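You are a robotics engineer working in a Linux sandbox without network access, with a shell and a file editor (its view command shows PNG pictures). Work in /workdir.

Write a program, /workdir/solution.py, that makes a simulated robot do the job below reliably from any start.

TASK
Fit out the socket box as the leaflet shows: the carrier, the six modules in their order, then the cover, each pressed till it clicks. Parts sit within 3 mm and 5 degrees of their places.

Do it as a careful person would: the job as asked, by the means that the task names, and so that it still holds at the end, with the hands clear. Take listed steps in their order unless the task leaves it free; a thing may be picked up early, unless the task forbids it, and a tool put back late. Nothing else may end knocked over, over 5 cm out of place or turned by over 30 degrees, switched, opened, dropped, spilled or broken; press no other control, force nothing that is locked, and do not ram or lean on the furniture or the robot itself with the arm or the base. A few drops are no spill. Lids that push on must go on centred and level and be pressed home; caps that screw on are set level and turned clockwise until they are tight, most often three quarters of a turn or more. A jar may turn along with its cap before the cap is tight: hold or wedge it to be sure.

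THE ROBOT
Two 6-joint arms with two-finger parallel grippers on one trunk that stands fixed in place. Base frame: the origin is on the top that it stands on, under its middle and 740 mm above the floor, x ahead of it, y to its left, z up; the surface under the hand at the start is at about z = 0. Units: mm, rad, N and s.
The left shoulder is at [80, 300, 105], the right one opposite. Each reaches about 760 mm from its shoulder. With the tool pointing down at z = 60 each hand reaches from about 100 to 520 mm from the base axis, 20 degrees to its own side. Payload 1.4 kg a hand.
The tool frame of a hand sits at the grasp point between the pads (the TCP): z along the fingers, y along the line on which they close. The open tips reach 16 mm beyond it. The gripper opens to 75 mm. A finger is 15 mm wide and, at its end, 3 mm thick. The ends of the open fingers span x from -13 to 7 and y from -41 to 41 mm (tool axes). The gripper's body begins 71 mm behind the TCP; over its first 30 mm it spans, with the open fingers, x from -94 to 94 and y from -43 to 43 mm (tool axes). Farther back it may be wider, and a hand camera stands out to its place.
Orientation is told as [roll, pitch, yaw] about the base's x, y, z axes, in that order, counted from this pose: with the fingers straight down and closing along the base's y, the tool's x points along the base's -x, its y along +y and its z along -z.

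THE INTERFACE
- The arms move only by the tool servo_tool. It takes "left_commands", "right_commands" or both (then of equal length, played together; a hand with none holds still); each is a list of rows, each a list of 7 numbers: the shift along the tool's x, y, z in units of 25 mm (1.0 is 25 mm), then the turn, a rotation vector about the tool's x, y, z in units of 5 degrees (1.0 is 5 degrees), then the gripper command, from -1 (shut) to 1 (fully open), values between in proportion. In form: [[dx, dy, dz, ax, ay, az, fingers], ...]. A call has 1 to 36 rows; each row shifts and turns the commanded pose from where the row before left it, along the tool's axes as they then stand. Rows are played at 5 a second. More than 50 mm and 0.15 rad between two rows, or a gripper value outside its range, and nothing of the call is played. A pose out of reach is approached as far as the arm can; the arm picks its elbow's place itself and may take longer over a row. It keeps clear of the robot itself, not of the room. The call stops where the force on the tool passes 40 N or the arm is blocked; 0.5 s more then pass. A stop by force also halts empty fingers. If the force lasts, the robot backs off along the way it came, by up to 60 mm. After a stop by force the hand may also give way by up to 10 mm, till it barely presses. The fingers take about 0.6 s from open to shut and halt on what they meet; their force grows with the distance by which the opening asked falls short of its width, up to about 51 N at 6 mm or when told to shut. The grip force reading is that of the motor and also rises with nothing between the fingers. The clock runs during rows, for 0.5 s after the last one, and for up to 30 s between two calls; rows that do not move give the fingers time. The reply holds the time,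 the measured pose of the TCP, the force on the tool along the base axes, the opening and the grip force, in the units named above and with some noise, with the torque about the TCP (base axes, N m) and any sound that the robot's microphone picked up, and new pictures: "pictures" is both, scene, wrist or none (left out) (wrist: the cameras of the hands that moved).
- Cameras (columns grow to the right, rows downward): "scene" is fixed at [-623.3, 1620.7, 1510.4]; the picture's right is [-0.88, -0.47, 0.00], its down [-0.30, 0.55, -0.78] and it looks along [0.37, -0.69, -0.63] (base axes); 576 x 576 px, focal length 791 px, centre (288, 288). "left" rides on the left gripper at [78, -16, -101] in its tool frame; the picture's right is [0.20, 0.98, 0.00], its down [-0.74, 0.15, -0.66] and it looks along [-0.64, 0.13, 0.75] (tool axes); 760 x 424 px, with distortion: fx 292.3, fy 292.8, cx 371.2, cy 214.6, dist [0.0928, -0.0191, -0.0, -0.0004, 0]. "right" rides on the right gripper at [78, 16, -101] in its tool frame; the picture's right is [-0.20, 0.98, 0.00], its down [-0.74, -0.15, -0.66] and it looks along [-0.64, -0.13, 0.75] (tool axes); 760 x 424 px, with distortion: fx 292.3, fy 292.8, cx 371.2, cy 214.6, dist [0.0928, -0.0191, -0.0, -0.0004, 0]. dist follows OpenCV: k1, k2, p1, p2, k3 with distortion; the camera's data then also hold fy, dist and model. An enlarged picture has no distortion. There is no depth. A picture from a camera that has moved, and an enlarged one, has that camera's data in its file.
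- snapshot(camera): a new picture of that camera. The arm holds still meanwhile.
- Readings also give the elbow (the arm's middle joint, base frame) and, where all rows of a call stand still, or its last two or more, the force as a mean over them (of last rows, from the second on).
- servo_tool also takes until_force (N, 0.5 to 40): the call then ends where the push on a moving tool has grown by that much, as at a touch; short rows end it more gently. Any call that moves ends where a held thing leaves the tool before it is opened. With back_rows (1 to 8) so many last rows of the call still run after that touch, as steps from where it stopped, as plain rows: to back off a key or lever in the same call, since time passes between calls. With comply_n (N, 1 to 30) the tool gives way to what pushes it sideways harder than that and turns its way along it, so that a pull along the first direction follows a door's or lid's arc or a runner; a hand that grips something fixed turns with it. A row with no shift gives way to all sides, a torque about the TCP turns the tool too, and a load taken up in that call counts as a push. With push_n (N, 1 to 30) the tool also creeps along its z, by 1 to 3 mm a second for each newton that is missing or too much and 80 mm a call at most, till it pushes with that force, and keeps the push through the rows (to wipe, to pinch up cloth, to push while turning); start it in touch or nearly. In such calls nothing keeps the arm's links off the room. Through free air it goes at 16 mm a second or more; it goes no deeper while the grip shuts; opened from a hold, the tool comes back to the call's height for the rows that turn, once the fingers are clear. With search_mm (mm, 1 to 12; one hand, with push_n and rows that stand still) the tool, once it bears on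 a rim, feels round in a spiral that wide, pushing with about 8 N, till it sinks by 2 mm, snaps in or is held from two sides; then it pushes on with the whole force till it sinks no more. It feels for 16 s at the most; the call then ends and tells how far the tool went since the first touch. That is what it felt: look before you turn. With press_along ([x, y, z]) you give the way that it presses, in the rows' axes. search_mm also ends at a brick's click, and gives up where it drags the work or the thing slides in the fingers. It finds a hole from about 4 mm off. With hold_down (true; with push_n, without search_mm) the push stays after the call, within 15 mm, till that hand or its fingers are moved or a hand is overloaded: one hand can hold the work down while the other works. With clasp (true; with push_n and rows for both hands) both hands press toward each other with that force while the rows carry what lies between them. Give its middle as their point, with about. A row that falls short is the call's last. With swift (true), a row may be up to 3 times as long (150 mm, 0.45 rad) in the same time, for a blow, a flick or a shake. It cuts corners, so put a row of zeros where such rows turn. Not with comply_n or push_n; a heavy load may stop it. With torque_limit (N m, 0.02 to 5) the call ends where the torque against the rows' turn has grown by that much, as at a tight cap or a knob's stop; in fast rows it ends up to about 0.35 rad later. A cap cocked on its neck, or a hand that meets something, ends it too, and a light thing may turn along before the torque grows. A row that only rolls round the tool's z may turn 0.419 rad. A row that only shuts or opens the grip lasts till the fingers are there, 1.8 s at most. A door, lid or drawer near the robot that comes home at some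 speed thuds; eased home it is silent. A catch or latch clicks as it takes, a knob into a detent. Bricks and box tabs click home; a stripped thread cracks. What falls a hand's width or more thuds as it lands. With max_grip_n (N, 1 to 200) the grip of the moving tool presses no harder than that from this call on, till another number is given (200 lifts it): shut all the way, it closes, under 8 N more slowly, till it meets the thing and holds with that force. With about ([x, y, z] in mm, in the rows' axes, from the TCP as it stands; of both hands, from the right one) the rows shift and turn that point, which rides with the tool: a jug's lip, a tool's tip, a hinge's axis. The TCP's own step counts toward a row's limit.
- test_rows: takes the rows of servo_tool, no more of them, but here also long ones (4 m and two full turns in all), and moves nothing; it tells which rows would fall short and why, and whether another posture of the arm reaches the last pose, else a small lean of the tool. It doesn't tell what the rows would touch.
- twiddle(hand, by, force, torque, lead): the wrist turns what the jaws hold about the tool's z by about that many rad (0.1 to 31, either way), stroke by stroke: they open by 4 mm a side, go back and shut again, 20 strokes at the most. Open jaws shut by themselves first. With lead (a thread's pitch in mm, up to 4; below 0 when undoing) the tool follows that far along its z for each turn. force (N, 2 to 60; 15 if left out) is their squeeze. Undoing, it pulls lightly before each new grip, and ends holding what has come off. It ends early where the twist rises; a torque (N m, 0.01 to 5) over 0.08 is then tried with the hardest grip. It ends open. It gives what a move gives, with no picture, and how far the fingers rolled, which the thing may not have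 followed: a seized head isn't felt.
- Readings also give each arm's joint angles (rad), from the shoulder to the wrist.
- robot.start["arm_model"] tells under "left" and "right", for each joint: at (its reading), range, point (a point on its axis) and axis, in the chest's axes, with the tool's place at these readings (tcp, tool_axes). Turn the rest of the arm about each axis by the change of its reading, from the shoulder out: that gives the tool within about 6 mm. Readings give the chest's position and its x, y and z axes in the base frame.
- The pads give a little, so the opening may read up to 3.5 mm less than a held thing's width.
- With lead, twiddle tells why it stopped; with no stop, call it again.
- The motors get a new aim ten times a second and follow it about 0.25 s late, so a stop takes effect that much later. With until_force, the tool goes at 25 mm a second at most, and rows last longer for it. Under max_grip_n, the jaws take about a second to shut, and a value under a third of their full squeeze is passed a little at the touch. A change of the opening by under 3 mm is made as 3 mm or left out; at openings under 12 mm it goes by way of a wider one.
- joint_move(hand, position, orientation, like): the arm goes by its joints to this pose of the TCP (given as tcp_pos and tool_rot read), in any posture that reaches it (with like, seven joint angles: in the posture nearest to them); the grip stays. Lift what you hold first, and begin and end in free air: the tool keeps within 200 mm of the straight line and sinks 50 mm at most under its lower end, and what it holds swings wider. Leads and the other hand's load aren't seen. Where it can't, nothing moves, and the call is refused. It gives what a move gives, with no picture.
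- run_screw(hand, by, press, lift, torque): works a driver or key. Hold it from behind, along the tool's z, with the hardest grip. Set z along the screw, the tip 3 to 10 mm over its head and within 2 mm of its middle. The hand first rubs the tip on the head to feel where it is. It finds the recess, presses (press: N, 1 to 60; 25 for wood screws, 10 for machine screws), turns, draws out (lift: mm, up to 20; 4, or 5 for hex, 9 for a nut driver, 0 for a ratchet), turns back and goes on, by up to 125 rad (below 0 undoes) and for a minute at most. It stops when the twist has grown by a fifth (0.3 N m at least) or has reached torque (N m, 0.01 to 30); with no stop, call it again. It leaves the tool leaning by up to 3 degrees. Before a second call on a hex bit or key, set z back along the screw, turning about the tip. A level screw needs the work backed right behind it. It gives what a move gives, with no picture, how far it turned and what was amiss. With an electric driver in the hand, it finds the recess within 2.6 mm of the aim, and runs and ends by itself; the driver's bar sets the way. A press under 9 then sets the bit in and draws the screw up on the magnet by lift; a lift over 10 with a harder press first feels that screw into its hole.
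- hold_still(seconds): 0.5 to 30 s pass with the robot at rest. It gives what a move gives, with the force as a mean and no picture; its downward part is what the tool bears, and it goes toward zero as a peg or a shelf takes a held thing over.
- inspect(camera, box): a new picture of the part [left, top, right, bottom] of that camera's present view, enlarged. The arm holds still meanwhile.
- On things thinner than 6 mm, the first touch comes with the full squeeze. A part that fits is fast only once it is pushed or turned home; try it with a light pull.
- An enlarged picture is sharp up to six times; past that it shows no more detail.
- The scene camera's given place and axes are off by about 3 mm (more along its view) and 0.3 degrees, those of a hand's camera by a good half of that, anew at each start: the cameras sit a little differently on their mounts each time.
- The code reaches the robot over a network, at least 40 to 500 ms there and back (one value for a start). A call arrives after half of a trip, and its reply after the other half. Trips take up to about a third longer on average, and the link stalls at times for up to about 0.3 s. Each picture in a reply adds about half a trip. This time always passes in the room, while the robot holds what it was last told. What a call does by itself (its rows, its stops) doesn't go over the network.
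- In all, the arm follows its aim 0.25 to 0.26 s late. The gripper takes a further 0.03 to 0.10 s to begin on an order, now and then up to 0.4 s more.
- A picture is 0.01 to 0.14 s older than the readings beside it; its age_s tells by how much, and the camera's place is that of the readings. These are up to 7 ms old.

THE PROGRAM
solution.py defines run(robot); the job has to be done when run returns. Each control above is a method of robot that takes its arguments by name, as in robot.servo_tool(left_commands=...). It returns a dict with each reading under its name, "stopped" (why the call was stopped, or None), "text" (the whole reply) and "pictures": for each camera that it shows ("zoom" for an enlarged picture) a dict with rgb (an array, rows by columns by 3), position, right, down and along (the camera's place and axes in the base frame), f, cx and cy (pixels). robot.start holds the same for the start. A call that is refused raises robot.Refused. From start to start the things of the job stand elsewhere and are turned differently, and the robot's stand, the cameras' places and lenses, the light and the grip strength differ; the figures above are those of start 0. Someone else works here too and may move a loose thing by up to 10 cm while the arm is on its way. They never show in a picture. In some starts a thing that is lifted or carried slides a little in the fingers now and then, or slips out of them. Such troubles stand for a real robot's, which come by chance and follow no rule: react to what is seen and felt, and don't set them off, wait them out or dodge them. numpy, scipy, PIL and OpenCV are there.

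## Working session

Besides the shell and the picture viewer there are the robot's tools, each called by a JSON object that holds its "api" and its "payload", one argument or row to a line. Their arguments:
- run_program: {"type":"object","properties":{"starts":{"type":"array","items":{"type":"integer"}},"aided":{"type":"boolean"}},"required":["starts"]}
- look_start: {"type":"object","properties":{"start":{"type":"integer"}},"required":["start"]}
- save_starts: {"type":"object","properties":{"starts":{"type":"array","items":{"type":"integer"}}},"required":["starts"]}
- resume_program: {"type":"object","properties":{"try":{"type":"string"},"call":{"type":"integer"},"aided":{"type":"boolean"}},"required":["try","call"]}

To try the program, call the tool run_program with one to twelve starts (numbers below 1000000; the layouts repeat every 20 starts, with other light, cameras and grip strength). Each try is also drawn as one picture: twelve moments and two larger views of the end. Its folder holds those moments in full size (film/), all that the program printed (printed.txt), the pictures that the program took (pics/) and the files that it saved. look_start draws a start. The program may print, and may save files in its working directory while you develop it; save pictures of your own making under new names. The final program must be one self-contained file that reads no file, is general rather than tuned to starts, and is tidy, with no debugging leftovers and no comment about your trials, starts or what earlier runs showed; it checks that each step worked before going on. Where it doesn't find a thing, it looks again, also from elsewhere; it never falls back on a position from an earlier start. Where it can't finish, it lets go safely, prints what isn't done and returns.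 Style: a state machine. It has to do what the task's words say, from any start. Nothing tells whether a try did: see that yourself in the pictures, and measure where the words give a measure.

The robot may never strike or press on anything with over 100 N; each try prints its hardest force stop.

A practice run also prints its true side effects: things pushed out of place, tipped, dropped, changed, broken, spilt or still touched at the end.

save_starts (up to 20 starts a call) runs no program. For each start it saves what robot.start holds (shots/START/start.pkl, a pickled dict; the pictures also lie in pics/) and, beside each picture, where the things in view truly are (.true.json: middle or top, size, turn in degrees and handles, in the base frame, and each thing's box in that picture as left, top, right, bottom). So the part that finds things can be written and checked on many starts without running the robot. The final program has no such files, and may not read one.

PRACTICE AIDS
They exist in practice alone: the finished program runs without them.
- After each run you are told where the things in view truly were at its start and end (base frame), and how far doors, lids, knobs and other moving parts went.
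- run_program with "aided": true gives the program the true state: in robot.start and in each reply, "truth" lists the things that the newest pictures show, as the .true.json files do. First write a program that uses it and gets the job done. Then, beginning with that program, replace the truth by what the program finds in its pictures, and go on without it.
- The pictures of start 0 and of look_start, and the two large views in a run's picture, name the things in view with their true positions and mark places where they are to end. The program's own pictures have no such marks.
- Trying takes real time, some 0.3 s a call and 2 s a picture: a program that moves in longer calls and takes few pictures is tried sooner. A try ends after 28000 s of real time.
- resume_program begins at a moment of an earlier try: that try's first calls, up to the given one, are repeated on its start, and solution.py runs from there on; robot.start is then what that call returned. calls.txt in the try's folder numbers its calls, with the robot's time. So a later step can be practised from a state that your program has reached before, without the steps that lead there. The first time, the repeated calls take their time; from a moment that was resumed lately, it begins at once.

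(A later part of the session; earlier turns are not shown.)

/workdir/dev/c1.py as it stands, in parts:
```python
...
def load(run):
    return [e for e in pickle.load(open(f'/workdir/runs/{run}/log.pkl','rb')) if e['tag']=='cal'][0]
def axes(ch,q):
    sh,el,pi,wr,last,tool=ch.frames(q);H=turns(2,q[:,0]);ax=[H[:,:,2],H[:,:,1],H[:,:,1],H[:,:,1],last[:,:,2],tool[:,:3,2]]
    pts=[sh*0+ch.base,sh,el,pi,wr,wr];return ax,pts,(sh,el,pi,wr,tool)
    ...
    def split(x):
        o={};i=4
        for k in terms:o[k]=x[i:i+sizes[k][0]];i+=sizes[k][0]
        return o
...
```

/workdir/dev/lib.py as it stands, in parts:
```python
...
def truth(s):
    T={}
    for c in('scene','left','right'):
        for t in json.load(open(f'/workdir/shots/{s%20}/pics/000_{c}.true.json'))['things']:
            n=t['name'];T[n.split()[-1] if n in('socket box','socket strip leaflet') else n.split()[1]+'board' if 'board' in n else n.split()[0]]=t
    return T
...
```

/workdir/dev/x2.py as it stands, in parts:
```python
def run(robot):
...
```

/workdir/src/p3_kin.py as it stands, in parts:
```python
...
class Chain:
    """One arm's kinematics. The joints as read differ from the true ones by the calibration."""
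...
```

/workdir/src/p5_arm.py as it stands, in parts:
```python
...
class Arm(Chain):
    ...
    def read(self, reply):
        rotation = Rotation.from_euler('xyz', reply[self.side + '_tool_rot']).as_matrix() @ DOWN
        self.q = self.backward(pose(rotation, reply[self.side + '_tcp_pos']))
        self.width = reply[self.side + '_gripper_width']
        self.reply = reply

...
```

View /tmp/o.png

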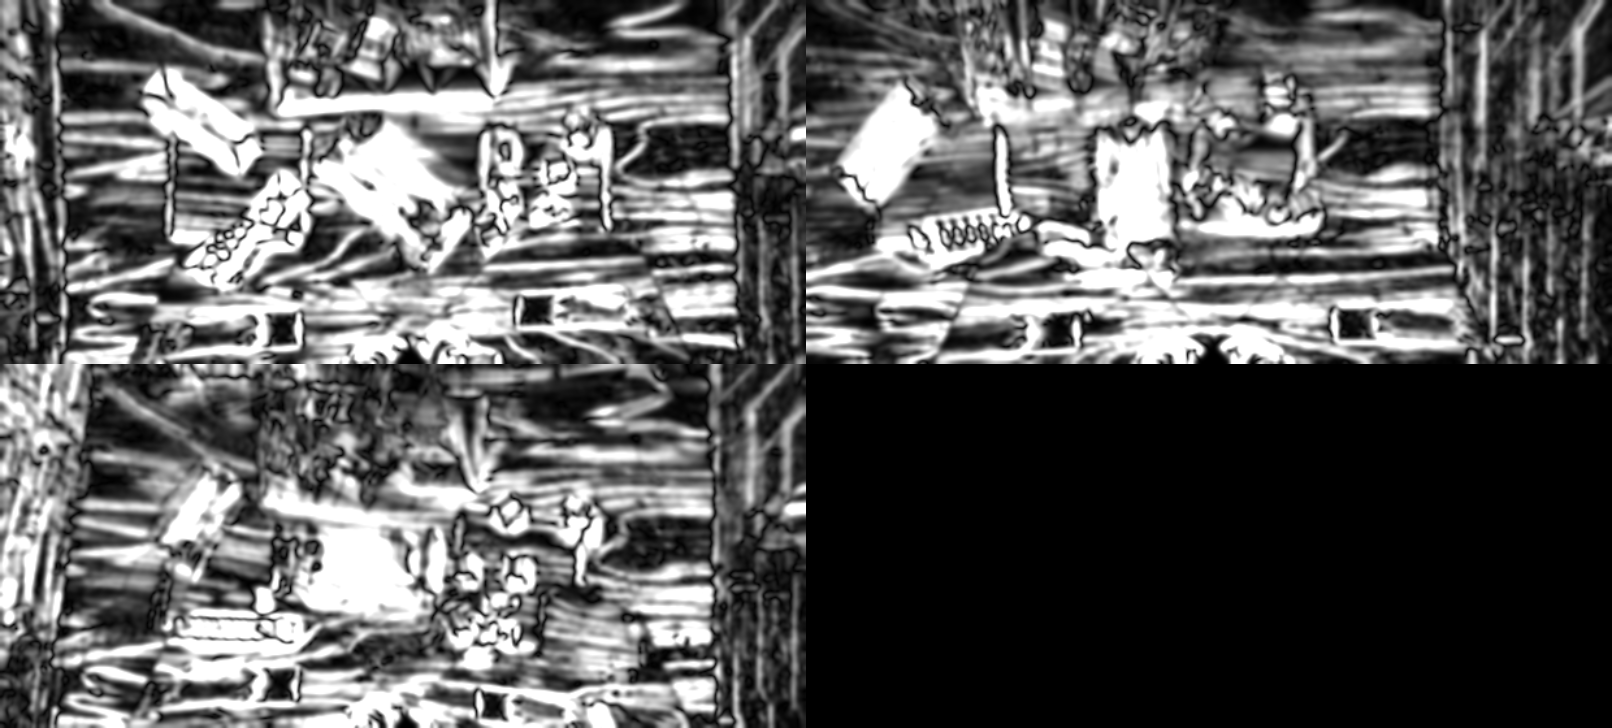

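```bash
cd /workdir; cat > /tmp/a.py <<'E'
exec(open('/workdir/dev/lib.py').read())
for s in range(20):
    T=truth(s);c=lambda ns:np.mean([T[n]['centre'][:2] for n in ns if n in T],0)
    o=[s]
    for b,ns in(('moduleboard','white black yellow green blue red'.split()),('coverboard',['carrier','cover'])):
        o+=[np.array(T[b]['centre'][:2]),np.array(T[b]['centre'][:2])-c(ns),T[b]['yaw'],T[b]['size'][:2]] if b in T else [None]
    print(*o,T['box']['centre'][:2],T['box']['yaw'])
E
python3 /tmp/a.py
```

```text
0 [ 286. -246.] [ 8.5  -4.17] -90.0 [220.0, 200.0] [272. 381.] [ 22.5 -20. ] -94.0 [250.0, 220.0] [244.0, 71.0] -44.0
1 [ 330. -270.] [ 14.67 -27.17] -90.0 [220.0, 200.0] [333. 322.] [ -5.5 -11. ] -93.0 [250.0, 220.0] [315.0, 24.0] -130.0
2 [ 330. -270.] [ 18.5  -19.17] -90.0 [220.0, 200.0] [325. 340.] [9.5 0.5] -89.0 [250.0, 220.0] [279.0, 11.0] 176.0
3 [ 320. -309.] [-55.33  20.33] -88.0 [220.0, 200.0] [341. 296.] [-11. -33.] -90.0 [250.0, 220.0] [278.0, -32.0] 2.0
4 [ 330. -270.] [32. 31.] -90.0 [220.0, 200.0] [332. 327.] [ -4.  -21.5] -95.0 [250.0, 220.0] [315.0, 17.0] 60.0
5 [ 314. -221.] [ -2.   -11.83] -88.0 [220.0, 200.0] [329. 386.] [-16.5 -36. ] -92.0 [250.0, 220.0] [267.0, 134.0] -176.0
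6 [330. -70.] [-25.83   1.33] -90.0 [220.0, 200.0] [325. 543.] [80.5 14. ] -85.0 [250.0, 220.0] [286.0, 192.0] -10.0
7 [ 322. -378.] [-7.67 30.  ] -94.0 [220.0, 200.0] [319. 240.] [-32.5  -7.5] -88.0 [250.0, 220.0] [297.0, -65.0] -16.0
8 [ 322. -323.] [13.83 20.  ] -91.0 [220.0, 200.0] [329. 300.] [15.5  5.5] -92.0 [250.0, 220.0] [296.0, -37.0] -132.0
9 [ 286. -212.] [ 10.17 -23.17] -93.0 [220.0, 200.0] [275. 377.] [-2.5 15. ] -92.0 [250.0, 220.0] [293.0, 83.0] -93.0
10 [ 326. -321.] [25.83 15.17] -85.0 [220.0, 200.0] [321. 309.] [35.   8.5] -83.0 [250.0, 220.0] [304.0, -31.0] -8.0
11 [323. -70.] [-20.    46.25] -95.0 [220.0, 200.0] [318. 502.] [-20.5 -68. ] -80.0 [250.0, 220.0] [283.0, 165.0] -172.0
12 [338. -73.] [ 1.83 13.83] -92.0 [220.0, 200.0] [321. 543.] [16.  -4.5] -86.0 [250.0, 220.0] [294.0, 161.0] -175.0
13 [ 336. -270.] [-21.33 -17.67] -88.0 [220.0, 200.0] [315. 319.] [-36. -60.] -93.0 [250.0, 220.0] [257.0, 17.0] -143.0
14 [ 284. -226.] [-10.17  15.67] -88.0 [220.0, 200.0] [264. 381.] [-23.5 -40. ] -85.0 [250.0, 220.0] [211.0, 62.0] -34.0
15 [ 278. -280.] [ -9.  -20.5] -91.0 [220.0, 200.0] [273. 293.] [-13. -21.] -88.0 [250.0, 220.0] [227.0, 11.0] 176.0
16 [ 330. -320.] [-35.67 -25.5 ] -90.0 [220.0, 200.0] [314. 212.] [ 10. -47.] -85.0 [250.0, 220.0] [308.0, -22.0] -7.0
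17 [ 330. -320.] [  8.83 -17.  ] -90.0 [220.0, 200.0] [327. 309.] [-47.5  51. ] -95.0 [250.0, 220.0] [262.0, -22.0] -95.0
18 [ 280. -220.] [ 0.83 -7.33] -90.0 [220.0, 200.0] [282. 327.] [ 9.5 34. ] -84.0 [250.0, 220.0] [248.0, 35.0] 179.0
19 [ 331. -266.] [29.   -2.83] -84.0 [220.0, 200.0] [329. 322.] [ -0.5 -68.5] -92.0 [250.0, 220.0] [289.0, 26.0] 152.0
```

```bash
cd /workdir; cat > /tmp/a.py <<'E'
exec(open('/workdir/dev/c1.py').read().split("if __name__")[0])
import re
for run in('014_start21','014_start32'):
  PL=[e for e in pickle.load(open(f'/workdir/runs/{run}/log.pkl','rb')) if e['tag']=='play'][0]['PL']
  if run.endswith('21'):print(PL[20][4])
  for side in('left','right'):
    ch=Chain(side);X=[];Y=[]
    for s,a0,aims,q,text,o in PL:
        if s!=side:continue
        g=lambda n:np.array(eval(re.search(side+'_'+n+r': (\[.*?\])',text).group(1)))
        ax,pts,fr=axes(ch,q[None]);p=fr[-1][0,:3,3]
        Y.append([np.cross(ax[j][0],p-pts[j][0])@g('wrist_force')/1000+ax[j][0]@g('wrist_torque') for j in range(6)]);X.append(aims[-1]-q)
    X=np.array(X);Y=np.array(Y)
    print(run,side,len(X),[np.polyfit(X[:,j],Y[:,j],1).round(2).tolist() for j in range(6)],[round(np.corrcoef(X[:,j],Y[:,j])[0,1],2) for j in range(6)])
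E
python3 /tmp/a.py
```

```text
time: 66.5
left_tcp_pos: [139.8, 470.8, 189.1]
left_tool_rot: [0.002, -0.206, 1.138]
left_wrist_force: [1.6, 2.1, 1.3]
left_wrist_torque: [0.03, 0.0, 0.05]
left_gripper_width: 0.0
left_grasp_force: 38.8
left_joint angles: [-1.133, -0.3, 0.0, 1.805, 1.431, 1.573, 0.005]
left_elbow: [35.0, 246.9, 357.1]
right_tcp_pos: [245.1, -523.7, 214.8]
right_tool_rot: [-0.005, -0.382, -0.873]
right_wrist_force: [2.1, -1.6, 3.5]
right_wrist_torque: [0.07, 0.03, 0.07]
right_gripper_width: 0.0
right_grasp_force: 38.8
right_joint angles: [-0.878, -0.061, 0.0, 1.525, 1.293, 1.574, -0.003]
right_elbow: [63.1, -303.0, 369.0]
right joints allow a turn about the tool's z of: [2.094, -2.094]
chest position: [0.2, -0.1, 104.8]
chest axes: [[1.0, 0.0, 0.0], [0.0, 1.0, 0.0], [0.0, 0.0, 1.0]]
014_start21 left 41 [[-45.56, -0.08], [33.29, 0.09], [-101.59, -0.16], [37.9, 0.27], [1.56, -0.06], [-4.84, 0.0]] [np.float64(-0.57), np.float64(0.65), np.float64(-0.95), np.float64(0.42), np.float64(0.11), np.float64(-0.28)]
014_start21 right 41 [[-54.3, 0.17], [33.98, 0.31], [-101.21, 0.49], [8.83, 0.37], [2.46, -0.01], [-10.09, 0.01]] [np.float64(-0.58), np.float64(0.73), np.float64(-0.91), np.float64(0.11), np.float64(0.17), np.float64(-0.45)]
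014_start32 left 41 [[-30.18, 0.03], [23.79, 0.14], [-84.24, 0.1], [12.42, 0.25], [7.54, 0.0], [-6.55, 0.0]] [np.float64(-0.55), np.float64(0.58), np.float64(-0.91), np.float64(0.21), np.float64(0.47), np.float64(-0.44)]
014_start32 right 41 [[-38.95, 0.1], [25.91, 0.22], [-104.17, -0.02], [60.97, 0.43], [1.0, -0.0], [-7.22, 0.01]] [np.float64(-0.46), np.float64(0.62), np.float64(-0.93), np.float64(0.6), np.float64(0.07), np.float64(-0.36)]
```

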